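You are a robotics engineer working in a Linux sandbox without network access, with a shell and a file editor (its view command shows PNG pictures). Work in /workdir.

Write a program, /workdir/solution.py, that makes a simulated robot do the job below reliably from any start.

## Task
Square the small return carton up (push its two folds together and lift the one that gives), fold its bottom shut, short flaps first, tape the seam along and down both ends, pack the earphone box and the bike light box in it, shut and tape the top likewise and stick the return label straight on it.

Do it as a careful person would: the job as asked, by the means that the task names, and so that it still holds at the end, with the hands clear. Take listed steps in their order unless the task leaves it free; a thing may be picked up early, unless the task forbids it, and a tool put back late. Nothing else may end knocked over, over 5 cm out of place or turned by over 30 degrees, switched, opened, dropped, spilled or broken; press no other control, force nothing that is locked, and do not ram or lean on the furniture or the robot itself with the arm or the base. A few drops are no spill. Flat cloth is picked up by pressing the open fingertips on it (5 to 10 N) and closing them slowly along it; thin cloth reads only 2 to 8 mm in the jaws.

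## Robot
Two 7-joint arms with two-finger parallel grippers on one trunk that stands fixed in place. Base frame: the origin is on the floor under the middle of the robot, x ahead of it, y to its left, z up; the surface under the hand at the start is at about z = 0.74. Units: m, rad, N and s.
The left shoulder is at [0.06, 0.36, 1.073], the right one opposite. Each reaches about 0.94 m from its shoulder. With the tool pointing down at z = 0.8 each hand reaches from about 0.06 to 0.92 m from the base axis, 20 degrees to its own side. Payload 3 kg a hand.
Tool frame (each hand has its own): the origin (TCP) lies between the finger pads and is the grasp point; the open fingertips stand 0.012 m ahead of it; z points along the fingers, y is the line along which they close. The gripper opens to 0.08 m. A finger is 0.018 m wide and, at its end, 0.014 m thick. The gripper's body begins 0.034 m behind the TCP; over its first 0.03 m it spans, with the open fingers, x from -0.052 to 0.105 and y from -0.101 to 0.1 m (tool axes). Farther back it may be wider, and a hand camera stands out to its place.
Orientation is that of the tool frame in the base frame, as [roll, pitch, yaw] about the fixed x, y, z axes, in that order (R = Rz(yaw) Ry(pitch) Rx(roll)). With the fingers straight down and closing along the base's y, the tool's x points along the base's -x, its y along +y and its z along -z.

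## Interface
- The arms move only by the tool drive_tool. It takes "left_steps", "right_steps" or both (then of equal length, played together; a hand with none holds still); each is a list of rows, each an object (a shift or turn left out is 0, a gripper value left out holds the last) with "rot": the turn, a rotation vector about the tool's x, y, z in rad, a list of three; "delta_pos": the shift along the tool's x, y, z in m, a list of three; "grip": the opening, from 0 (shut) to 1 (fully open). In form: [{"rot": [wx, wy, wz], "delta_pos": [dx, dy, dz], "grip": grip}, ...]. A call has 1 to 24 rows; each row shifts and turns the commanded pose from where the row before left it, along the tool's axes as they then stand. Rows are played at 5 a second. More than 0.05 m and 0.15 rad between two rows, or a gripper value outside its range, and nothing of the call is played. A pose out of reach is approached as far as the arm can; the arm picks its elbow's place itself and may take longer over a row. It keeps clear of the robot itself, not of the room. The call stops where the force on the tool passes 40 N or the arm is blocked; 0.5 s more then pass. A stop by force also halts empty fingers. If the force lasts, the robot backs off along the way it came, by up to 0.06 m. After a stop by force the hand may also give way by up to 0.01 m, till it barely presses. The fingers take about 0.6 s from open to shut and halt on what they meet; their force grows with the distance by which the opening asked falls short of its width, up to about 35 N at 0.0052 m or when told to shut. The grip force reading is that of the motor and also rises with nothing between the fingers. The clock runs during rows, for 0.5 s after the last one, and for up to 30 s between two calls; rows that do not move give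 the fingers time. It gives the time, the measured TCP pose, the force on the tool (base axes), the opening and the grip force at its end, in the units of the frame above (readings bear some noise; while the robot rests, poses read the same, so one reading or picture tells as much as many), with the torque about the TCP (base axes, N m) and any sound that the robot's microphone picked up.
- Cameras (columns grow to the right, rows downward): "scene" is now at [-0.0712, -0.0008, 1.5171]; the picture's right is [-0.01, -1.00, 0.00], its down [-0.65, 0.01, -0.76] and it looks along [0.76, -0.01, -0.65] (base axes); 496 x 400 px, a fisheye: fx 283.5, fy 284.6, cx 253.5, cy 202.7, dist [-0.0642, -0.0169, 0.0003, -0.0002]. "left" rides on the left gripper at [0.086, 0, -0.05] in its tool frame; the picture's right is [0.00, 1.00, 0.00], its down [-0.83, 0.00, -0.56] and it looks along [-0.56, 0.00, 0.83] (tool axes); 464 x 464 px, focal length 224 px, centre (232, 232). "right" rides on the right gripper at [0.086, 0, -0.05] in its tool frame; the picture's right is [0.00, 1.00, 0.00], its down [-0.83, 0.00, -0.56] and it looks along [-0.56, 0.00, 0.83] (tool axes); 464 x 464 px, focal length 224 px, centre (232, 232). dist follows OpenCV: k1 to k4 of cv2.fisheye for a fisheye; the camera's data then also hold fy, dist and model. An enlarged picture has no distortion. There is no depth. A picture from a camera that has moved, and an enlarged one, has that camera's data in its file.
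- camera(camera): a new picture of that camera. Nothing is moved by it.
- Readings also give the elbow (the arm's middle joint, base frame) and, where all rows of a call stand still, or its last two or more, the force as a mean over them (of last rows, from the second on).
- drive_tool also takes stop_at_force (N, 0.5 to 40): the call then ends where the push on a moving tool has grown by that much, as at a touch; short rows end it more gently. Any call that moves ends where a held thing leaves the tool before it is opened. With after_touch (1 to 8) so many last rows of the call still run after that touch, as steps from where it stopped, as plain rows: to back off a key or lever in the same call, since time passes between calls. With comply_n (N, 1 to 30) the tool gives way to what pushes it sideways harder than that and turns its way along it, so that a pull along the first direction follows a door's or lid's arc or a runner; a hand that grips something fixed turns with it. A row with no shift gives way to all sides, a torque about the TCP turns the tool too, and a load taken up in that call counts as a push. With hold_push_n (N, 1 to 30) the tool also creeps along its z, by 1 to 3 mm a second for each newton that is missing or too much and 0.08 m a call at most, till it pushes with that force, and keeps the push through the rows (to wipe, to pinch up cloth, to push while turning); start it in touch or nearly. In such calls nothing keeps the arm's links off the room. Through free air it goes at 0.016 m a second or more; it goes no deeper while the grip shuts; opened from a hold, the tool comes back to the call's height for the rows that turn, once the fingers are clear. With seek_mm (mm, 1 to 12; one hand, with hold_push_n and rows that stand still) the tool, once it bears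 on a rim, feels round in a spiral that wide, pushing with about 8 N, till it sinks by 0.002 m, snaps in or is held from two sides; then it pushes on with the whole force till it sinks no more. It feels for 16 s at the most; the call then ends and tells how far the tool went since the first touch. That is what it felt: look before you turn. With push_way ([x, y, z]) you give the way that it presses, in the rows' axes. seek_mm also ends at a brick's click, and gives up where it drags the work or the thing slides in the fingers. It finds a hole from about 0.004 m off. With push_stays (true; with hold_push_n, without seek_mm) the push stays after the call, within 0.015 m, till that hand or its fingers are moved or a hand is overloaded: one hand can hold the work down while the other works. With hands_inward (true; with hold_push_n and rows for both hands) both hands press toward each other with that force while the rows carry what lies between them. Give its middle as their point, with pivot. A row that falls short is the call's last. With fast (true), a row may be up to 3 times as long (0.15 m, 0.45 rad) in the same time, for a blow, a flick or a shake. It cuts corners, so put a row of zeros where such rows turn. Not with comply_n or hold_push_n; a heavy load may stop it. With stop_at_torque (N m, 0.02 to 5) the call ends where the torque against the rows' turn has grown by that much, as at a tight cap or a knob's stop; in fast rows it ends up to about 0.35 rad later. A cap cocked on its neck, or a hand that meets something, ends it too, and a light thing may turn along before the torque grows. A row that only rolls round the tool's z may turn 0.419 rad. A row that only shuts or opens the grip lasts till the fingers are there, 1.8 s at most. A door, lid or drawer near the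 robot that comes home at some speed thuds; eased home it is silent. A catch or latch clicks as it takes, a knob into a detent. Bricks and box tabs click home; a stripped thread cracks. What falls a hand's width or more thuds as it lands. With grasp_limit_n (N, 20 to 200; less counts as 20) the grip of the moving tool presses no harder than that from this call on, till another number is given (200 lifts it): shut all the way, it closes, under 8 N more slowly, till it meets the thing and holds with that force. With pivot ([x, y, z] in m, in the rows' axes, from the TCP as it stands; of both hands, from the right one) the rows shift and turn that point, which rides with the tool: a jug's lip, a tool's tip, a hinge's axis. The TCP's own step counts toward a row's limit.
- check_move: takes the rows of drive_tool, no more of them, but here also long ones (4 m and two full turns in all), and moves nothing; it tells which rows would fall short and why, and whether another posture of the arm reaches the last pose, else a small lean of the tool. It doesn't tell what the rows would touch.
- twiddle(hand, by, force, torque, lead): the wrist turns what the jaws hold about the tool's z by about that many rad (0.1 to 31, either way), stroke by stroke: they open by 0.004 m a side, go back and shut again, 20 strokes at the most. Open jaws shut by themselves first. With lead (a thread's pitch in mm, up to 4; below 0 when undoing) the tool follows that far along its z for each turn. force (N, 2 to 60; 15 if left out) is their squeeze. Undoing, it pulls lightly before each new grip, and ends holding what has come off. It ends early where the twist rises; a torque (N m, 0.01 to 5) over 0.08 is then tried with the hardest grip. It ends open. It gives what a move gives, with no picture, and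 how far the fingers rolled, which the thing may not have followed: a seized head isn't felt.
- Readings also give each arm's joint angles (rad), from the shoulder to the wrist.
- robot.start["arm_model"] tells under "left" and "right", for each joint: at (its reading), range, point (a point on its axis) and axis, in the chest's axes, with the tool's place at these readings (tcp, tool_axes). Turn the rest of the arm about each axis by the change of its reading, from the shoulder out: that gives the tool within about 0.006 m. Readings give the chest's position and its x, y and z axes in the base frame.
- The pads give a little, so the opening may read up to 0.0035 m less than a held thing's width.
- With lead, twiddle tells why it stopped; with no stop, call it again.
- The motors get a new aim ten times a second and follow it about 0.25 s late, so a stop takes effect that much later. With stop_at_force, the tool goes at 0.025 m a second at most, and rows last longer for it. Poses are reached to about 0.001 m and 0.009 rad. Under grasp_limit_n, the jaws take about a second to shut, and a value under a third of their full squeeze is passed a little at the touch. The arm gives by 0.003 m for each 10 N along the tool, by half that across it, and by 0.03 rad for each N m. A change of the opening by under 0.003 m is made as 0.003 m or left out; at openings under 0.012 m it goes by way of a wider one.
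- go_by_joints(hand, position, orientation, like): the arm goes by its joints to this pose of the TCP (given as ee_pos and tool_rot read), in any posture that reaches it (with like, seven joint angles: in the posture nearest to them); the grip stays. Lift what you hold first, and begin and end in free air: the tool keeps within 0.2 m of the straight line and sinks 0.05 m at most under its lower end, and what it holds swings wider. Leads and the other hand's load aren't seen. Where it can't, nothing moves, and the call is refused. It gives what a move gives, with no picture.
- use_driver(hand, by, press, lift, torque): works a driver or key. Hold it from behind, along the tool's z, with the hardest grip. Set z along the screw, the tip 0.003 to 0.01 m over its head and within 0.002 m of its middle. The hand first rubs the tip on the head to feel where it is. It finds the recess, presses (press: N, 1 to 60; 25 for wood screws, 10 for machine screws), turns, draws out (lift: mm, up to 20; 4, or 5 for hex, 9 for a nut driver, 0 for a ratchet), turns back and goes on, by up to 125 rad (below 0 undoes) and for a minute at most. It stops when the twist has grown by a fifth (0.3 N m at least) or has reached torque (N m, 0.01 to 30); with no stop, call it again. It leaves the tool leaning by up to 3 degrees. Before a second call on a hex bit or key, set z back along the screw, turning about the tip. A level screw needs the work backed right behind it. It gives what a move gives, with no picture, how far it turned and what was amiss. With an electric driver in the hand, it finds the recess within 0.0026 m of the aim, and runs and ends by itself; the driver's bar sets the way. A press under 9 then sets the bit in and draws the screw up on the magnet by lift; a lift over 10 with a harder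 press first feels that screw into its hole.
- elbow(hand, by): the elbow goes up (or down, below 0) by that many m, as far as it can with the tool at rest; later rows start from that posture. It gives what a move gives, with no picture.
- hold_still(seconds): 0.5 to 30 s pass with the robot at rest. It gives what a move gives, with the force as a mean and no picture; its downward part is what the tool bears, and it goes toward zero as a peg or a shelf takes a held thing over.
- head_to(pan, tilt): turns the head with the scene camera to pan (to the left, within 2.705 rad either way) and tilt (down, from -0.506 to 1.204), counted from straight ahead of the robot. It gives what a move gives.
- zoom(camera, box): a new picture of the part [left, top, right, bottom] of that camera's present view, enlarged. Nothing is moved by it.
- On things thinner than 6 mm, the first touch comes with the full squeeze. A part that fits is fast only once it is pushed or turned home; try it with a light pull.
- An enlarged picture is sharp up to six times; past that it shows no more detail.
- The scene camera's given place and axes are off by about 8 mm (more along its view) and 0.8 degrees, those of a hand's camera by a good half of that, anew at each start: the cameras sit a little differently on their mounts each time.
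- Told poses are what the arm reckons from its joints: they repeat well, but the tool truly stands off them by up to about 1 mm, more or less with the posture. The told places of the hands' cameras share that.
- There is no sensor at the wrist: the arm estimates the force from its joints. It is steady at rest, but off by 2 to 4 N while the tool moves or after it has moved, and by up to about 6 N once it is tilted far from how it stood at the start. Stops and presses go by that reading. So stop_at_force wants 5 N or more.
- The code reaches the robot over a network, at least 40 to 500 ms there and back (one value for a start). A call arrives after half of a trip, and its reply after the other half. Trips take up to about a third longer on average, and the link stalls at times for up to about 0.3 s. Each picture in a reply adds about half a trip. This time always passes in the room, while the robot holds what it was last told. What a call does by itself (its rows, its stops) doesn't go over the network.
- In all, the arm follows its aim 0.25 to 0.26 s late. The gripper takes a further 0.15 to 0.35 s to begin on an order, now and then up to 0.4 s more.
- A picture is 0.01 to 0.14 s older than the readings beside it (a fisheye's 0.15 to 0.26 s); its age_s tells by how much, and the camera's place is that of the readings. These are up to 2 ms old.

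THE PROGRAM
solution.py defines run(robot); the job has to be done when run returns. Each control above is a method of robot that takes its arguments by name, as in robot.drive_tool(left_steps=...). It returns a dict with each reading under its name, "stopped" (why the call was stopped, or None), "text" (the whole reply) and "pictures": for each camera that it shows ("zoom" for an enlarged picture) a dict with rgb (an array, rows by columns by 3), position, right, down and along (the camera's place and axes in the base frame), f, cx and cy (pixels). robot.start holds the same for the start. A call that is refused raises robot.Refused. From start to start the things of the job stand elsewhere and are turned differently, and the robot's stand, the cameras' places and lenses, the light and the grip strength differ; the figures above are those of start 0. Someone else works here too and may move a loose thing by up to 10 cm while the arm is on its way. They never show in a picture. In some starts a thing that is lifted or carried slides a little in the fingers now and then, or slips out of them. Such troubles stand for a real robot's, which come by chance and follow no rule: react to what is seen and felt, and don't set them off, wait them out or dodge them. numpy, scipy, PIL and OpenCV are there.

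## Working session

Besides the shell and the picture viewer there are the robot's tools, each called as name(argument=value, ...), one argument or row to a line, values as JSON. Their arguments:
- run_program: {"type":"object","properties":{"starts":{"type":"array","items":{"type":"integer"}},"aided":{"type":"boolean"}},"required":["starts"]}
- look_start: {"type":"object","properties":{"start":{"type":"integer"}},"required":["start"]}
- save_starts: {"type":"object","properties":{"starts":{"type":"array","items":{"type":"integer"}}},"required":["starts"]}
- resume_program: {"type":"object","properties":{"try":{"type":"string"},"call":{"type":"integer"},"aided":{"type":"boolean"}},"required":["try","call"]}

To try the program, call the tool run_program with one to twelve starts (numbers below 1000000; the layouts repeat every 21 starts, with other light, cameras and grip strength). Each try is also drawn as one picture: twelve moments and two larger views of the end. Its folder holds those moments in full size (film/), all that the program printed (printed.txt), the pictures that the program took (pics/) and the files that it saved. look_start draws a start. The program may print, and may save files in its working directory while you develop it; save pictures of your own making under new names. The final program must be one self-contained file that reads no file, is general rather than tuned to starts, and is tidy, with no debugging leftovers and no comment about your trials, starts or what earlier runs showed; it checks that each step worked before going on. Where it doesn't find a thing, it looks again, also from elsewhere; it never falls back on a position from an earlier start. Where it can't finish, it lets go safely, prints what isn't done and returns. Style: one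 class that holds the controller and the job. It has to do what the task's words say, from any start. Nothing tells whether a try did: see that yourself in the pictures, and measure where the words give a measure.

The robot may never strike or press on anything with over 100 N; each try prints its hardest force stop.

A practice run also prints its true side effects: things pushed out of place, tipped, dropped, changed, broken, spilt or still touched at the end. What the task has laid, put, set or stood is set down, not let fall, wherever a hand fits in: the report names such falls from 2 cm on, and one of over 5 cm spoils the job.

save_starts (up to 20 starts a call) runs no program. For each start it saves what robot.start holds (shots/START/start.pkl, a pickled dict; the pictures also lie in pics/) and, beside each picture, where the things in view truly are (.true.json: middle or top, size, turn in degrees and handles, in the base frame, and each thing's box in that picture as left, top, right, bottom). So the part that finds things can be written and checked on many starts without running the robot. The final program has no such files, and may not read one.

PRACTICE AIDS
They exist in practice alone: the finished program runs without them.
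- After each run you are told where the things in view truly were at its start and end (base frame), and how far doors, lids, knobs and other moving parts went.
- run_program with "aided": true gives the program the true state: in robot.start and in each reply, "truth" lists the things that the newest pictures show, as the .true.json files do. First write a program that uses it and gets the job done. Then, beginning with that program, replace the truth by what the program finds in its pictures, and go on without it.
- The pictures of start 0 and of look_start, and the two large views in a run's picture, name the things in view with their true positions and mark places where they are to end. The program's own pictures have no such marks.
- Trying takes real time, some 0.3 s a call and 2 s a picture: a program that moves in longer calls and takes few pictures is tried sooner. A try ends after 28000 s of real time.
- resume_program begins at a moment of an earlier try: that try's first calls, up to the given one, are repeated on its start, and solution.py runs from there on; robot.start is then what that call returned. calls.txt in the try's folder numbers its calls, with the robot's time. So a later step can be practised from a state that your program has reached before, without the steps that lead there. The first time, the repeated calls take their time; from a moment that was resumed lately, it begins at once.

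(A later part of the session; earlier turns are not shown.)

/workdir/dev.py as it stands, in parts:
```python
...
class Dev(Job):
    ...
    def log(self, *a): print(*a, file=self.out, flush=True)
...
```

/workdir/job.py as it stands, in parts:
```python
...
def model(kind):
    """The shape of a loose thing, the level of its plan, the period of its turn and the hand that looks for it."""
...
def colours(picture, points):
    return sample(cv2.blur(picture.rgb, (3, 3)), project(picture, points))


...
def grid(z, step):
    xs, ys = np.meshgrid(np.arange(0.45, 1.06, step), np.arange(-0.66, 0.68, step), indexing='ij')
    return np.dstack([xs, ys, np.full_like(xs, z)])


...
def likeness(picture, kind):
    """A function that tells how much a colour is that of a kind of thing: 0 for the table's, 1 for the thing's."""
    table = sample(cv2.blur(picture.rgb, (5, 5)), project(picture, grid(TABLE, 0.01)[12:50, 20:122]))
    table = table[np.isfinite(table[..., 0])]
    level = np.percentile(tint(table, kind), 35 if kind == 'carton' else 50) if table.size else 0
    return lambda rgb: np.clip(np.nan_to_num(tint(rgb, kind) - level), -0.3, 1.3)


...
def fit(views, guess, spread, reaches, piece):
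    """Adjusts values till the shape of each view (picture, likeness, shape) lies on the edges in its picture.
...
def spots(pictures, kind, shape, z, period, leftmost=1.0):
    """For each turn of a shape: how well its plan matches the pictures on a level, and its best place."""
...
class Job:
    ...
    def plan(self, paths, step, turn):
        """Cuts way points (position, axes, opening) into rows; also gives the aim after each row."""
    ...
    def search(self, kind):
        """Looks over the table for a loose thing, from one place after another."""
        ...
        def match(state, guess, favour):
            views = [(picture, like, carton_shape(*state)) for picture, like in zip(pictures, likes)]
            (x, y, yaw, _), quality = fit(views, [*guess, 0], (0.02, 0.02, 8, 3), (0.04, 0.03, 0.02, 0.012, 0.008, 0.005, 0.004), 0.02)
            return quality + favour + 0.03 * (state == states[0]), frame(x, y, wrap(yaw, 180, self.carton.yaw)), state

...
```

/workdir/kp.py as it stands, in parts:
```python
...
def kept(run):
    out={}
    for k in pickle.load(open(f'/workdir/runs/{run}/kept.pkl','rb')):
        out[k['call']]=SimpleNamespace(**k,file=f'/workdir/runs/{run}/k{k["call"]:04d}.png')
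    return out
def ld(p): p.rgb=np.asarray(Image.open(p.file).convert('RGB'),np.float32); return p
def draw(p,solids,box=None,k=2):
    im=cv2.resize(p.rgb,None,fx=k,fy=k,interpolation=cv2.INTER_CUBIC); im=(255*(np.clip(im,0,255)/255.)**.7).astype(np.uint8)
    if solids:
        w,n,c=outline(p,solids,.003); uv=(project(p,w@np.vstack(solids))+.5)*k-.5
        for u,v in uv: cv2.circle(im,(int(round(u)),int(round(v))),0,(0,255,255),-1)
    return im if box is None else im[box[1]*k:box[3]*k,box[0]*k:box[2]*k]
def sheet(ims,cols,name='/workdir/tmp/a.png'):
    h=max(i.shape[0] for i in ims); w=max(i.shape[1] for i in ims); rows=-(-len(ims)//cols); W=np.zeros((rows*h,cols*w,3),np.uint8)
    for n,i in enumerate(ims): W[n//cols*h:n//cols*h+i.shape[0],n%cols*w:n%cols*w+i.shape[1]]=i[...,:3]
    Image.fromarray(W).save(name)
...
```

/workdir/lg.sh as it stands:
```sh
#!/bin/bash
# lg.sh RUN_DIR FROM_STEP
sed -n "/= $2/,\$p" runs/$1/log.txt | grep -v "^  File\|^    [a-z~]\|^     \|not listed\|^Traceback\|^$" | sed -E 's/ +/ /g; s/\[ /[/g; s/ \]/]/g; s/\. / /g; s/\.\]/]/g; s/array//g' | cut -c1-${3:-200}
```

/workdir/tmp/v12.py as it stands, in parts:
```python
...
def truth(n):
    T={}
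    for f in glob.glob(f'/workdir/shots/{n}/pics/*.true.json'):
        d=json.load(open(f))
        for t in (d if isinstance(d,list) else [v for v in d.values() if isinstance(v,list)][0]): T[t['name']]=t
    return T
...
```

```bash
cd /workdir && cat > tmp/s7.py <<'E'
import sys; sys.path.insert(0,'/workdir')
from kp import *
K=kept('065_start16'); K2=kept('065_start10')
shape,level,period,_=model('label')
ims=[]
for c in (513,517):
    p=ld(K[c]); g=spots([p],'label',shape,level,period,-.3); print(max(g))
    v,q=fit([(p,likeness(p,'label'),shape)],(.629,-.507,4.4),(0.02, 0.02, 10),(0.018, 0.012, 0.008, 0.005, 0.004, 0.003),.008); print(np.round(v*[1000,1000,1]),q)
    ims.append(draw(p,shape(*v),k=1))
    pts=grid(level,.004); plan=np.clip(likeness(p,'label')(colours(p,pts)),0,1)
    ims.append(cv2.resize((np.dstack([plan[::-1,::-1]]*3)*255).astype(np.uint8),None,fx=1.38,fy=1.38))
sheet(ims,2)
E
python3 tmp/s7.py
```

```text
(np.float32(0.850554), (np.float64(0.6300000000000001), np.float64(-0.5079999999999999), np.float64(5.0)))
[ 629. -507.    4.] 1.0
(np.float32(0.6176961), (np.float64(0.6300000000000001), np.float64(-0.5039999999999999), np.float64(5.0)))
[ 626. -504.    5.] 0.9523809523809523
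```

View /workdir/tmp/a.png

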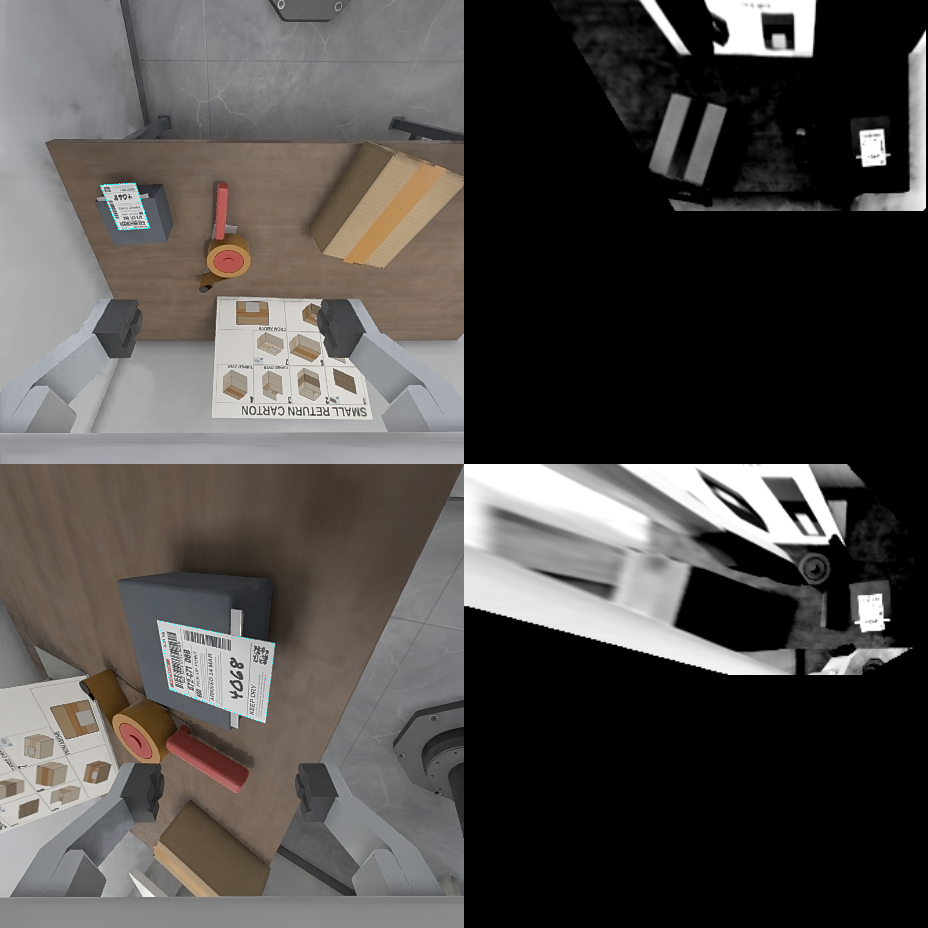

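```bash
cd /workdir && python3 - <<'E'
import sys; sys.path.insert(0,'/workdir')
import glob,re
for kind in ('label','tape gun','earphone box','bike light box'):
    good,bad=[],[]
    for f in glob.glob('runs/06[2345]_start*/log.txt'):
        for l in open(f):
            m=re.match(r'\[\d+ #(\d+)\] see '+kind+r' ([\d.-]+) ([\d.-]+)(?: \S+)?: \((\S+) (\S+) (\S+)\)(?: d\[\s*(\S+)\s+(\S+?)\s*\] (\S+))?',l)
            if m:
                g=m.groups()
                (bad if g[6] and abs(float(g[6]))+abs(float(g[7]))>25 else good).append((float(g[1]),float(g[2])))
    print(kind,'good',sorted(set(good),key=sum)[:12],'\n  bad',sorted(set(bad),key=sum)[::-1][:12])
E
```

```text
label good [(0.77, 0.6), (0.77, 0.62), (0.77, 0.64), (0.8, 0.62), (0.73, 0.71), (0.78, 0.67), (0.77, 0.69), (0.51, 0.95), (0.8, 0.67), (0.81, 0.67), (0.74, 0.74), (0.79, 0.69)] 
  bad [(0.65, 0.6), (0.66, 0.57), (0.65, 0.57), (0.65, 0.52), (0.52, 0.5), (0.51, 0.5), (0.13, 0.5), (0.13, 0.48), (0.08, 0.31), (0.07, 0.3), (0.07, 0.28), (0.07, 0.27)]
tape gun good [(0.02, 0.0), (0.01, 0.02), (0.01, 0.07), (0.05, 0.05), (0.04, 0.07), (0.01, 0.11), (0.05, 0.1), (0.01, 0.2), (0.05, 0.16), (0.1, 0.22), (0.2, 0.14), (0.24, 0.15)] 
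  bad [(0.38, 0.32), (0.38, 0.3), (0.39, 0.29), (0.33, 0.34), (0.37, 0.3), (0.38, 0.29), (0.38, 0.28), (0.37, 0.29), (0.37, 0.28), (0.31, 0.34), (0.33, 0.32), (0.37, 0.27)]
earphone box good [(0.55, 0.32), (0.58, 0.36), (0.57, 0.41), (0.57, 0.43), (0.58, 0.43), (0.62, 0.43), (0.65, 0.43), (0.66, 0.43), (0.62, 0.48), (0.66, 0.45), (0.64, 0.48), (0.56, 0.91)] 
  bad [(0.58, 0.41)]
bike light box good [(0.52, 0.74), (0.55, 0.72), (0.56, 0.72), (0.52, 0.76), (0.58, 0.72), (0.56, 0.74), (0.62, 0.68), (0.53, 0.78), (0.51, 0.8), (0.63, 0.68), (0.62, 0.7), (0.54, 0.78)] 
  bad []
```

```bash
cd /workdir && ./lg.sh 065_start3 tape2 220 | head -40; python3 - <<'E'
import sys; sys.path.insert(0,'/workdir')
from kp import *
ims=[]
for run,lo,hi in (('065_start3',400,600),('064_start15',300,400)):
    K=kept(run)
    for c,k in K.items():
        t=k.truth.get('red tape gun')
        if t and lo<=c<=hi: print(run,c,k.hand,t['centre'],t['yaw'],t.get('tilt'),t.get('size'),t.get('foot_top_z'))
E
ls runs/063_start*/log.txt; grep -l "thud" runs/06*/log.txt; cat x_drop.py
```

```text
===== tape2 call 436 clock 899.5
 > lay_strip #436
[912 #441] see tape gun 0.39 0.33 False: (0.715 -0.238 3.8)
[918 #446] see tape gun 0.26 0.17 False: (0.715 -0.238 3.8) d[292.6 127.7] -0.8 tilt 176 z 0.767
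[921 #448] see tape gun 0.38 0.15 False: (0.715 -0.238 3.8)
[924 #450] see tape gun 0.36 0.12 False: (0.715 -0.238 3.8) d[293.6 127.7] -0.8 tilt 175 z 0.767
[927 #452] see tape gun 0.32 0.24 False: (0.715 -0.238 3.8)
[935 #457] see tape gun 0.10 0.22 False: (0.715 -0.238 3.8)
[938 #459] see tape gun 0.35 0.21 False: (0.715 -0.238 3.8)
[940 #461] see tape gun 0.35 0.16 False: (0.715 -0.238 3.8)
[943 #463] see tape gun 0.34 0.16 False: (0.715 -0.238 3.8)
 !! MISHAP the tape gun is not to be seen ['lay_strip', 'take_gun', 'grip_gun', 'find_gun', 'approach', 'search']
 > search ('tape gun',) #464
[947 #466] see tape gun 0.23 0.16 False: (0.715 -0.238 3.8)
[950 #468] see tape gun 0.37 0.15 False: (0.715 -0.238 3.8)
[952 #470] see tape gun 0.35 0.13 False: (0.715 -0.238 3.8)
[955 #472] see tape gun 0.32 0.19 False: (0.715 -0.238 3.8)
[959 #475] see tape gun 0.10 0.22 False: (0.715 -0.238 3.8)
[961 #477] see tape gun 0.35 0.25 False: (0.715 -0.238 3.8)
[964 #479] see tape gun 0.35 0.18 False: (0.715 -0.238 3.8)
[967 #481] see tape gun 0.33 0.14 False: (0.715 -0.238 3.8)
 !! MISHAP the tape gun is not to be seen ['search']
[972 #485] match 0.97 ('upright', (52, 52, 88, 88)):
[972 #485] found carton: (0.640 0.006 -18.4) | bb=90 bt=52.8 fb=90 ft=52.7 lb=89.7 lt=88.5 lw=88.1 rt=88.5 | d[-0.6 -2.3] -0.2 [([0.001, 0.003, 0.76], -18.0, 0), ([-0.001, 0.004, 0.797], -18.0, 0)]
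[972 #485] taped []:
RuntimeError: the tape gun cannot be brought back to its place
[972 #485] failed: l e[0.8 0.3 -0.5] F[-1 0 2] w79.6 r e[0.8 0.4 -0.3] F[-1 0 1] w80.0
065_start3 446 right [1.008, -0.11, 0.767] -87.0 176 [0.307, 0.125, 0.058] [0.727, 0.808]
065_start3 450 right [1.009, -0.11, 0.767] -87.0 175 [0.307, 0.125, 0.058] [0.726, 0.809]
runs/063_start10/log.txt
runs/063_start13/log.txt
runs/063_start16/log.txt
runs/063_start2/log.txt
runs/063_start4/log.txt
runs/063_start8/log.txt
runs/060_start4/log.txt
runs/062_start0/log.txt
runs/063_start10/log.txt
runs/063_start2/log.txt
runs/063_start8/log.txt
runs/064_start15/log.txt
runs/065_start1/log.txt
runs/065_start3/log.txt
runs/065_start7/log.txt


def run(robot):
    d = Dev(robot); d.survey(); d.clear_work_area(); d.square_up(); d.stand_bottom_up(); d.give_gun_room()
    rng = np.random.default_rng(int(abs(d.gun_home.x) * 1e6))
    for n in range(7):
        if n in (0, 1):
            d.log('DROP by sliding'); d.attempt(d.slide_gun, frame(0.8, d.gun_home.y + 0.03, (-100, 200)[n] + rng.uniform(-15, 15)))
        else:
            if not d.attempt(d.take_gun):
                if not d.tidy_gun(): return
                continue
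            k = rng.integers(4)
            if k == 1: d.go('right', d.carrying(HALF_L + 0.06, -0.17, -TAIL), step=0.03)
            if k >= 2: d.go('right', d.carrying(*[(0.0, -0.175, 0.01), (0.1, -0.19, -0.05)][k - 2]), step=0.03)
            d.log('DROP', k)
            d.grip('right', 0.05); d.wait(1); d.carried = None
            d.let_go()
        ok = d.attempt(d.search, 'tape gun'); g = d.things['tape gun']
        if not ok: d.picture('right')
        d.log('   LANDED', d.calls, int(ok), round(g.x, 3), round(g.y - d.gun_home.y, 3), round(g.yaw), d.fresh(3).get('red tape gun'))
        if not ok or not d.tidy_gun(): d.log('STUCK'); return
        d.find_carton(); d.bring_to_work_place()
```

```bash
cd /workdir && ./lg.sh 065_start3 tape1 220 | grep -v "roll\|press" | head -50; python3 - <<'E'
import sys; sys.path.insert(0,'/workdir')
from kp import *
ims=[]
K=kept('065_start3')
for c,k in K.items():
    t=k.truth.get('red tape gun')
    if t: print(c,k.hand,t['centre'],t['yaw'],t.get('tilt'),t.get('foot_top_z'))
cs=[c for c in K if 215<c<295]
print(cs)
sheet([draw(ld(K[c]),None,k=1) for c in cs[:12]],4)
E
grep -h "LANDED\|DROP\|STUCK" runs/06[34]_start*/log.txt | cut -c1-260
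```

```text
===== tape1 call 154 clock 310.9
 > give_gun_room #154
[316 #157] see tape gun 0.67 1.00 True: (0.718 -0.261 0.9) d[1.4 -0.7] -0.9 tilt 0 z 0.769
[323 #159] gun drawn aside: l e[0.9 -0.2 -0.5] F[-0 2 0] w80.0 r e[-0.2 0.1 0.2] F[1 0 2] w21.8
[331 #164] see tape gun 0.65 1.00 True: (0.716 -0.236 1.9) d[0.6 -0.3] -0.9 tilt 0 z 0.769
 > lay_strip #164
[342 #169] see tape gun 0.65 1.00 True: (0.716 -0.236 1.9) d[0.7 -0.5] -0.9 tilt 0 z 0.769
[346 #171] gun gripped: l e[1.9 -0.2 7.1] F[-2 -0 16] w79.2 r e[-0.6 -0 1.7] F[1 -0 3] w21.8 grip 41.8 0.2
[353 #174] gun slide [2.6 -3.9 -4.3] 0.72:
 !! MISHAP the tape does not take on the near end ['lay_strip', 'tape_near_end']
[447 #214] gun slide [3.1 -4 -5.8] 0.68:
[453 #216] gun back: l e[2.4 0.9 6.5] F[1 2 17] w80.0 r e[-0.1 -0.5 2.4] F[1 1 -3] w21.8
 > search ('tape gun',) #224
[468 #226] see tape gun 0.63 0.99 True: (0.716 -0.235 3.7)
[472 #230] match 0.90 ('bottom up', (90, 90, 90, 90)):
[472 #230] found carton: (0.650 0.009 -13.0) | bb=90.2 fb=90.2 lb=89.9 lw=88.1 rb=89.9 | d[-1.1 -2.2] -0.3
[472 #230] taped ['far end', 'seam']:
 > straighten #230
[480 #233] between the hands: l e[0.2 3.5 0.4] F[-1 7 0] w80.0 r e[0 -1.8 -0.7] F[1 -6 -0] w80.0
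[491 #240] match 0.88 ('bottom up', (90, 90, 90, 90)):
[491 #240] found carton: (0.652 -0.001 -17.7) | bb=90.2 fb=90.2 lb=89.9 lw=88.1 rb=89.9 | d[-0.9 -2.2] -0.4
 > lay_strip #240
[504 #246] see tape gun 0.69 1.00 True: (0.715 -0.238 3.8) d[0.6 -0.3] -0.8 tilt 0 z 0.769
[508 #248] gun gripped: l e[0 0.3 6.3] F[-3 1 16] w80.0 r e[-0.7 0.2 0.4] F[-1 0 1] w21.8 grip 41.6 0.5
[515 #251] gun slide [1.7 -1.9 -8.4] 0.81:
[563 #265] away heard: snap: l e[1.3 0.6 6.5] F[1 1 16] w80.0 r e[-0.1 -2.4 -0.3] F[3 -2 -7] w21.8
 !! 267 heard: thud
 !! 267 stopped in row 9 (right hand): the held thing left the tool; the commanded pose is now the measured one
 !! MISHAP stopped in row 9 (right hand): the held thing left the tool; the commanded pose is now the measured one ['lay_strip', 'leave_carton', 'lay_gun_down', 'go', 'move']
 > search ('tape gun',) #273
[581 #275] see tape gun 0.37 0.26 False: (0.715 -0.238 3.8)
[584 #277] see tape gun 0.39 0.15 False: (0.715 -0.238 3.8)
[586 #279] see tape gun 0.36 0.13 False: (0.715 -0.238 3.8)
[589 #281] see tape gun 0.38 0.16 False: (0.715 -0.238 3.8)
[594 #285] see tape gun 0.20 0.14 False: (0.715 -0.238 3.8)
[597 #287] see tape gun 0.33 0.21 False: (0.715 -0.238 3.8)
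[600 #289] see tape gun 0.35 0.15 False: (0.715 -0.238 3.8)
[602 #291] see tape gun 0.33 0.12 False: (0.715 -0.238 3.8)
 !! MISHAP the tape gun is not to be seen ['search']
[608 #295] match 0.90 ('bottom up', (90, 90, 90, 90)):
[608 #295] found carton: (0.655 -0.004 -16.1) | bb=90.1 fb=90.2 lb=89.9 lw=88.1 rb=89.9 | d[-0.8 -2.1] -0.2
[608 #295] taped ['far end', 'near end', 'seam']:
elbow (-0.415, 213)
===== turn call 296 clock 610.1
 > flip #296
[617 #299] clamped: l e[1.4 6.5 0.2] F[0 12 3] w80.0 r e[1.3 -3.9 -0.2] F[-0 -11 -1] w79.6
[633 #304] set down: l e[1.5 6.4 -0.5] F[-0 12 4] w80.0 r e[1.9 -4.1 -0.7] F[1 -13 1] w79.6
[646 #312] match 0.96 ('bottom up', (90, 90, 90, 90)):
[646 #312] found carton: (0.643 0.001 -17.7) | bb=90.1 fb=90.1 lb=89.8 lw=88.1 | d[-1.1 -0.9] -0.9
[653 #317] match 0.96 ('upright', (0, 0, 0, 0)):
8 left [0.719, -0.262, 0.769] 0.0 0 [0.74, 0.798]
9 right [0.719, -0.262, 0.769] 0.0 0 [0.74, 0.798]
11 left [0.719, -0.262, 0.769] 0.0 0 [0.74, 0.798]
12 right [0.719, -0.262, 0.769] 0.0 0 [0.74, 0.798]
44 left [0.719, -0.262, 0.769] 0.0 0 [0.74, 0.798]
70 left [0.719, -0.262, 0.769] 0.0 0 [0.74, 0.798]
71 right [0.719, -0.262, 0.769] 0.0 0 [0.74, 0.798]
78 left [0.719, -0.262, 0.769] 0.0 0 [0.74, 0.798]
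79 right [0.719, -0.262, 0.769] 0.0 0 [0.74, 0.798]
157 right [0.719, -0.262, 0.769] 0.0 0 [0.74, 0.798]
164 right [0.717, -0.236, 0.769] 1.0 0 [0.74, 0.798]
169 right [0.717, -0.236, 0.769] 1.0 0 [0.74, 0.798]
174 right [0.793, -0.228, 0.93] -53.0 69 [0.766, 1.093]
214 right [0.791, -0.229, 0.931] -53.0 68 [0.767, 1.095]
246 right [0.716, -0.238, 0.769] 3.0 0 [0.74, 0.798]
251 right [0.792, -0.227, 0.928] -53.0 69 [0.764, 1.092]
446 right [1.008, -0.11, 0.767] -87.0 176 [0.727, 0.808]
450 right [1.009, -0.11, 0.767] -87.0 175 [0.726, 0.809]
[226, 229, 230, 239, 240, 246, 251, 275, 277, 279, 281, 285, 287, 289, 291, 294]
DROP 0.2 0.1001078453692884
   LANDED 43 1 0.87 0.04 0 {'name': 'red tape gun', 'centre': [0.825, -0.209, 0.789], 'size': [0.307, 0.125, 0.058], 'yaw': 179.0, 'tilt': 90, 'foot_top_z': [0.676, 0.903], 'handles': [[0.918, -0.21, 0.772]], 'call': 42}
STUCK
DROP 0.03 0.13761057823003475
   LANDED 40 1 0.698 0.04 -15 {'name': 'red tape gun', 'centre': [0.673, -0.171, 0.789], 'size': [0.307, 0.125, 0.058], 'yaw': 163.0, 'tilt': 90, 'foot_top_z': [0.676, 0.903], 'handles': [[0.763, -0.198, 0.772]], 'call': 40}
STUCK
DROP 0.08 0.1159164507769998
   LANDED 47 1 0.61 0.169 5 {'name': 'red tape gun', 'centre': [0.581, -0.142, 0.792], 'size': [0.307, 0.125, 0.058], 'yaw': -178.0, 'tilt': 90, 'foot_top_z': [0.687, 0.897], 'handles': [[0.676, -0.139, 0.781]], 'call': 47}
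STUCK
DROP 0 0.007143352680167654
   LANDED 39 1 0.673 0.073 -45 {'name': 'red tape gun', 'centre': [0.67, -0.187, 0.776], 'size': [0.307, 0.125, 0.058], 'yaw': -44.0, 'tilt': 3, 'foot_top_z': [0.739, 0.814], 'handles': [[0.591, -0.135, 0.78]], 'call': 39}
DROP 0.03 0.08224800343668832
DROP 0.03 0.0991040596530361
   LANDED 39 1 0.634 0.089 5 None
STUCK
DROP 0.2 0.1094341522004918
   LANDED 40 -1 0.87 -0.021 20 None
STUCK
DROP by sliding
   LANDED 120 1 0.799 0.031 -87 None
DROP by sliding
   LANDED 220 1 0.816 0.042 104 None
DROP 1
   LANDED 337 0 0.812 0.0 11 None
STUCK
DROP by sliding
   LANDED 108 1 0.799 0.034 249 None
STUCK
```

View /workdir/tmp/a.png

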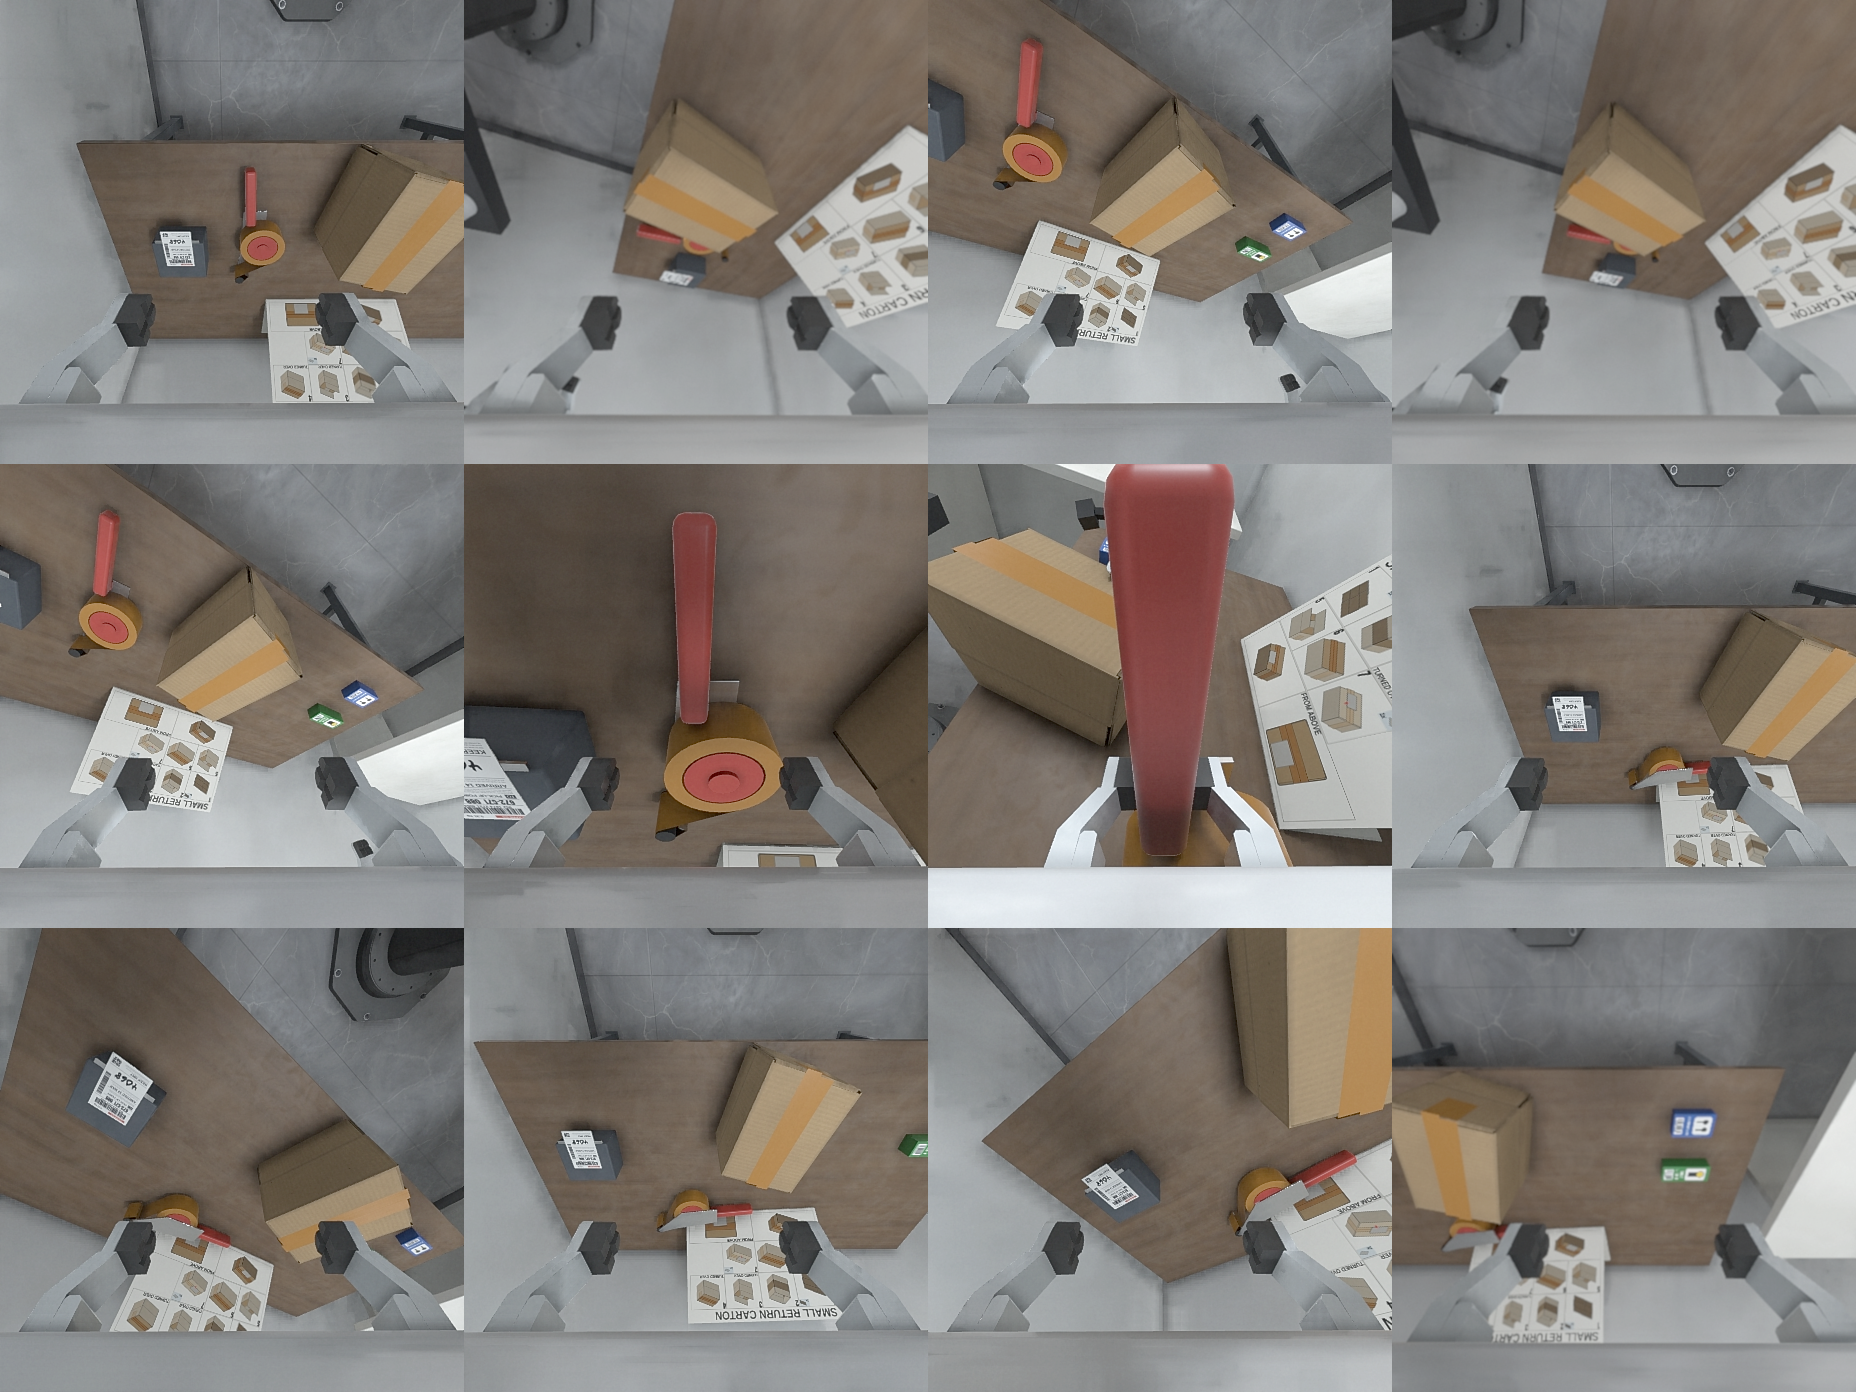

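```bash
cd /workdir && python3 - <<'E'
import glob,re
for f in sorted(glob.glob('runs/*/text.txt')):
    T=open(f).read().split('### ')[1:]
    for i,s in enumerate(T):
        if 'left the tool' in s:
            hand='right' if '(right hand)' in s or ('right_steps' in s.split('\n')[0] and 'left_steps' not in s.split('\n')[0]) else 'left'
            g=lambda s,k:(re.search(hand+'_'+k+r': (\[.*?\]|\S+)',s) or [0,''])[1]
            prev=[x for x in T[max(0,i-3):i] if g(x,'ee_pos')]
            print(f.split('/')[1],s.split()[0],hand,'from',g(prev[-1],'ee_pos') if prev else '','at',g(s,'ee_pos'),g(s,'tool_rot'),'w',g(prev[-1],'grip_width') if prev else '',re.search(r'stopped in row \d+',s)[0], 'thud' if 'thud' in s else '')
E
ls -d runs/*/ | wc -l; grep -c "gun gripped" runs/0[56]*/log.txt | grep -v ":0" | awk -F: '{s+=$2; n++} END {print s,n}'
```

```text
044_start4 26 left from [0.798, 0.4684, 0.793] at [0.7982, 0.4681, 0.7965] [-3.141, 0.004, 2.686] w 0.0455 stopped in row 1 
057_start13 141 right from [0.827, -0.2362, 0.7703] at [0.6483, -0.1892, 0.8491] [2.855, -0.366, 2.875] w 0.022 stopped in row 14 
057_start3 256 left from [0.7572, 0.4498, 0.8318] at [0.6705, 0.2225, 0.9791] [3.138, -0.284, 1.424] w 0.0449 stopped in row 15 thud
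058_start3 408 right from [0.7088, -0.4248, 0.8444] at [0.6857, -0.4246, 0.8773] [-2.613, 0.003, -1.578] w 0.0012 stopped in row 6 
060_start2 41 left from [0.7307, 0.2565, 0.7928] at [0.7305, 0.2559, 0.797] [3.138, 0.002, -0.019] w 0.0456 stopped in row 1 
060_start4 24 left from [0.6064, 0.4136, 0.7859] at [0.6066, 0.4139, 0.8151] [3.142, 0.003, 1.011] w 0.053 stopped in row 2 
060_start4 454 left from [0.7607, 0.5218, 0.8311] at [0.6672, 0.3206, 0.9797] [3.14, -0.281, 1.475] w 0.045 stopped in row 13 thud
060_start4 675 right from [0.7035, -0.1308, 0.7714] at [0.6029, -0.0858, 0.844] [2.873, -0.344, 2.873] w 0.0221 stopped in row 10 
061_start13 49 left from [0.8429, 0.3446, 0.8235] at [0.7604, 0.4427, 0.82] [3.138, 0.066, 1.571] w 0.0455 stopped in row 7 
062_start0 157 right from [0.6791, -0.3326, 0.7701] at [0.6261, -0.2961, 0.8612] [2.82, -0.436, 2.775] w 0.0218 stopped in row 10 
062_start0 354 right from [0.6785, -0.3327, 0.7701] at [0.6018, -0.2891, 0.9038] [2.686, -0.71, 2.608] w 0.0218 stopped in row 15 
062_start0 412 right from [0.5898, -0.1436, 1.1002] at [0.6624, -0.3156, 1.0087] [2.534, -1.11, 2.21] w 0.0218 stopped in row 10 thud
065_start13 153 right from [0.8269, -0.2396, 0.7686] at [0.7103, -0.1739, 0.9145] [2.639, -0.815, 2.518] w 0.022 stopped in row 18 
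065_start13 377 right from [0.8299, -0.2372, 0.7685] at [0.8172, -0.2086, 0.8108] [2.99, -0.18, 3.028] w 0.022 stopped in row 6 
065_start3 267 right from [0.5441, -0.084, 1.1225] at [0.7366, -0.1996, 0.9881] [2.522, -1.114, 2.22] w 0.0218 stopped in row 9 thud
108
50 20
```

```bash
cd /workdir && ./lg.sh 065_start13 tape1 200 | grep -v "roll\|press\|match" | head -32;  ./lg.sh 065_start13 tape2 200 | grep -v "roll\|press\|match" | head -24; ./lg.sh 065_start3 tape1 200 | grep "roll\|press" | tail -32 | head -22
```

```text
===== tape1 call 142 clock 285.7
 > give_gun_room #142
[291 #145] see tape gun 0.66 1.00 True: (0.878 -0.220 1.7) d[0.4 -0.1] -0.7 tilt 0 z 0.769
 > lay_strip #145
[305 #150] see tape gun 0.65 1.00 True: (0.878 -0.220 1.8) d[-0.1 -0.2] -0.8 tilt 0 z 0.769
[310 #152] gun gripped: l e[2.2 -1.3 6.3] F[-0 0 13] w78.8 r e[-0.3 -1.4 -0.4] F[-2 0 -1] w22.0 grip 30.4 0.0
 !! 153 stopped in row 18 (right hand): the held thing left the tool; the commanded pose is now the measured one
 !! MISHAP stopped in row 18 (right hand): the held thing left the tool; the commanded pose is now the measured one ['lay_strip', 'take_gun', 'go', 'move']
 > search ('tape gun',) #159
[327 #161] see tape gun 0.57 0.99 True: (0.695 -0.160 -24.5)
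 > slide_gun #161
 !! 162 stopped in row 11 (right hand): the force on the tool passed its limit at 40 N (the readings are from after the stop); the commanded pose is now the measured one
 !! MISHAP stopped in row 11 (right hand): the force on the tool passed its limit at 40 N (the readings are from after the stop); the commanded pose is now the measured one ['slide_gun', 'grip_gun', '
 > search ('tape gun',) #165
[337 #167] see tape gun 0.58 0.98 True: (0.695 -0.160 -24.3)
 > slide_gun #167
[341 #169] see tape gun 0.64 1.00 True: (0.695 -0.161 -23.6) d[0.5 -0.8] -0.4 tilt 0 z 0.769
[346 #171] gun gripped: r e[0.2 -0.3 0.4] F[-2 -1 1] w22.0 grip 30.6 0.0
[351 #172] gun slid: r e[-1 -0.5 -0.7] F[0 0 -2] w22.0
 > search ('tape gun',) #174
[361 #178] see tape gun 0.58 0.93 True: (0.875 -0.216 2.1)
[366 #182] found carton: (0.651 0.033 -15.2) | bb=51.9 fb=52.4 lb=87.6 lw=89.3 rb=87.6 | d[0.8 0.3] -0.5
[366 #182] taped []:
 > straighten #182
[373 #185] between the hands: l e[0.2 2.6 -0.1] F[-1 6 -2] w79.9 r e[0.4 -2.8 0.1] F[-2 -5 -0] w80.1
[385 #192] found carton: (0.644 0.003 -17.1) | bb=51.9 fb=52.4 lb=87.6 lw=89.3 rb=87.6 | d[0.8 -1] -0.4
 > lay_strip #192
[397 #197] see tape gun 0.65 1.00 True: (0.878 -0.219 2.4) d[0.2 -0.9] -0.4 tilt 0 z 0.769
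[402 #199] gun gripped: l e[0.7 -0.8 6.3] F[1 -1 12] w78.8 r e[-1 -1.3 0.2] F[-1 -2 0] w22.0 grip 30.9 0.0
[409 #202] gun slide [0.4 0.5 -12.5] 0.76:
[492 #234] away heard: snap: l e[2.2 -1.1 5.8] F[2 3 14] w80.1 r e[-0.1 0.6 -0.6] F[-1 2 -5] w22.0
[497 #237] gun slide [0.5 0.6 -13.7] 0.76:
===== tape2 call 369 clock 781.4
 > lay_strip #369
[793 #374] see tape gun 0.64 1.00 True: (0.880 -0.219 2.6) d[0.9 -0.4] -0.6 tilt 0 z 0.769
[798 #376] gun gripped: l e[1.4 -0.9 6.3] F[-1 -0 13] w79.2 r e[-0.3 0.6 -0.5] F[-1 -1 0] w22.0 grip 31.3 0.1
 !! 377 stopped in row 6 (right hand): the held thing left the tool; the commanded pose is now the measured one
 !! MISHAP stopped in row 6 (right hand): the held thing left the tool; the commanded pose is now the measured one ['lay_strip', 'take_gun', 'go', 'move']
 !! 382 right hand out of reach, approached as far as the arm can: row 6 (row 6: the arm is stretched; short by 0.012 m and 0.0 rad)
 > search ('tape gun',) #383
[816 #385] see tape gun 0.57 0.88 True: (0.877 -0.192 -9.9)
 > slide_gun #385
[820 #387] see tape gun 0.66 1.00 True: (0.880 -0.195 -9.4) d[0.3 -0.7] -0.6 tilt 0 z 0.769
[825 #389] gun gripped: r e[-0.5 -0.3 -0.2] F[-2 1 1] w22.0 grip 30.8 0.2
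[830 #390] gun slid: r e[-0.4 -0.7 -1.2] F[-1 -0 -2] w22.0
 > search ('tape gun',) #392
[838 #395] see tape gun 0.58 0.96 True: (0.874 -0.216 2.1)
[843 #399] found carton: (0.635 0.005 -20.3) | bb=90 bt=50.7 fb=90 ft=50.4 lb=89.7 lt=87.4 lw=89.4 rt=87.4 | d[0.3 -1.5] -0.1 [([0.001, 0.003, 0.76], -20.0, 0), ([0.0, 0.002, 0.797], -20.0, 0)]
[843 #399] taped []:
 > lay_strip #399
[856 #404] see tape gun 0.64 1.00 True: (0.877 -0.220 2.4) d[0.3 -0.4] -0.4 tilt 0 z 0.769
[861 #406] gun gripped: l e[1.2 -1.3 6.1] F[-1 -0 12] w79.2 r e[-1.1 0.2 -1] F[-1 0 -0] w22.0 grip 31.0 0.0
[868 #409] gun slide [-0.8 0.8 -13.2] 0.92:
[954 #443] away heard: snap: l e[2 -0.2 4.4] F[1 -0 11] w80.1 r e[-1.9 1.2 -1.3] F[1 1 -5] w22.0
[960 #446] gun slide [-0.8 0.9 -13] 0.76:
[967 #448] gun back: l e[2 -0.2 4.4] F[2 1 10] w80.1 r e[-3 -0.7 -0.3] F[-0 -0 -2] w22.0
[360 #177] press 0.0080 4.3: l e[1.9 -0.1 7.1] F[-3 0 16] w79.2 r e[2.4 -1.4 1.3] F[7 -2 -6] w21.8
[361 #178] press 0.0098 4.9: l e[1.9 -0.1 7.1] F[-3 0 16] w79.2 r e[3.2 -1.8 1.5] F[8 -3 -6] w21.8
[363 #179] roll [0.124 -0.033 6] 0.0098 5.4 heard: rip: l e[1.9 -0.1 7.1] F[-3 0 16] w79.2 r e[2.7 -2.6 1.2] F[6 -5 -7] w21.8
[365 #180] roll [0.124 -0.009 6] 0.0100 4.7 heard: rip: l e[1.9 -0.1 7.1] F[-3 0 16] w79.2 r e[2.7 -2.4 1.7] F[6 -2 -6] w22.2
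[371 #183] press 0.0010 4.5: l e[1.9 -0.1 7] F[-2 0 16] w79.2 r e[0.5 -0.4 2.6] F[1 -3 -2] w21.8
[372 #184] press 0.0024 8.7: l e[1.9 -0.1 6.9] F[-2 0 15] w79.2 r e[0.3 -0.4 3.8] F[2 -3 2] w21.8
[374 #185] roll [0.08 0.014 -4] 0.0024 9.8 heard: rip: l e[1.9 -0.1 6.9] F[-2 0 15] w79.2 r e[0.1 -0.4 3.6] F[3 -1 4] w21.8
[376 #186] roll [0.055 0.014 -8] 0.0019 8.2 heard: rip: l e[1.9 -0.1 6.9] F[-2 0 15] w79.2 r e[0.7 0.1 3.2] F[3 -1 2] w21.8
[385 #191] press 0.0019 6.5: l e[0.9 0 6.3] F[-3 3 19] w80.0 r e[0.2 0.1 3] F[2 -2 0] w21.8
[386 #192] press 0.0025 6.5: l e[0.9 0 6.3] F[-3 3 19] w80.0 r e[0.2 0.1 3.6] F[2 -2 0] w21.8
[388 #193] press 0.0031 8.5: l e[0.9 0 6.3] F[-3 3 19] w80.0 r e[0.1 0.1 4.3] F[2 -2 2] w21.8
[391 #194] roll [0.023 0.014 -3.707] 0.0031 9.9 heard: rip: l e[1 0.3 6.3] F[-2 2 19] w80.0 r e[0.8 0.1 4.5] F[4 -4 4] w21.8
[394 #195] roll [-0.009 0.014 0.587] 0.0026 10.9 heard: rip, rip: l e[1 0.3 6.3] F[-2 2 18] w80.0 r e[0.2 0.3 3.8] F[1 -2 5] w21.8
[398 #196] roll [-0.042 0.014 4.88] 0.0019 8.7 heard: rip, rip: l e[1 0.3 6.3] F[-2 2 19] w80.0 r e[0.7 -0.2 3.1] F[3 -1 2] w21.8
[400 #197] roll [-0.074 0.014 6] 0.0017 8.7 heard: rip: l e[1 0.3 6.3] F[-2 2 19] w80.0 r e[0.5 -0.7 2.8] F[3 -2 2] w21.8
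[403 #198] roll [-0.106 0.014 6] 0.0016 9.4 heard: rip: l e[1 0.3 6.3] F[-2 2 19] w80.0 r e[0.9 -0.9 2.7] F[2 -3 3] w21.8
[425 #203] press 0.0012 7.3: l e[2.3 0.5 6.7] F[1 2 18] w80.0 r e[-1.8 -0 0.5] F[-6 -4 -5] w21.8
[427 #204] roll [-0.124 -0.033 104] 0.0012 6.6 : l e[2.3 0.5 6.7] F[1 2 18] w80.0 r e[-1.8 0.2 0.8] F[-5 -2 -4] w21.8
[432 #207] roll [-0.124 -0.033 104] 0.0032 6.3 : l e[2.6 0.6 6.7] F[2 2 17] w80.0 r e[-2.8 0.5 0.3] F[-5 -2 -4] w21.8
[438 #210] roll [-0.124 -0.033 104] 0.0052 6.8 : l e[2.9 1 6.6] F[3 2 17] w80.0 r e[-3.3 1 0.3] F[-6 -2 -3] w21.8
[522 #253] press 0.0010 5.7: l e[0.1 0.3 6.3] F[-3 1 16] w80.0 r e[-0.1 0.8 3.4] F[3 -3 1] w21.8
[523 #254] press 0.0019 7.8: l e[0.1 0.3 6.3] F[-2 1 16] w80.0 r e[0.2 0.7 4.2] F[1 -3 3] w21.8
```

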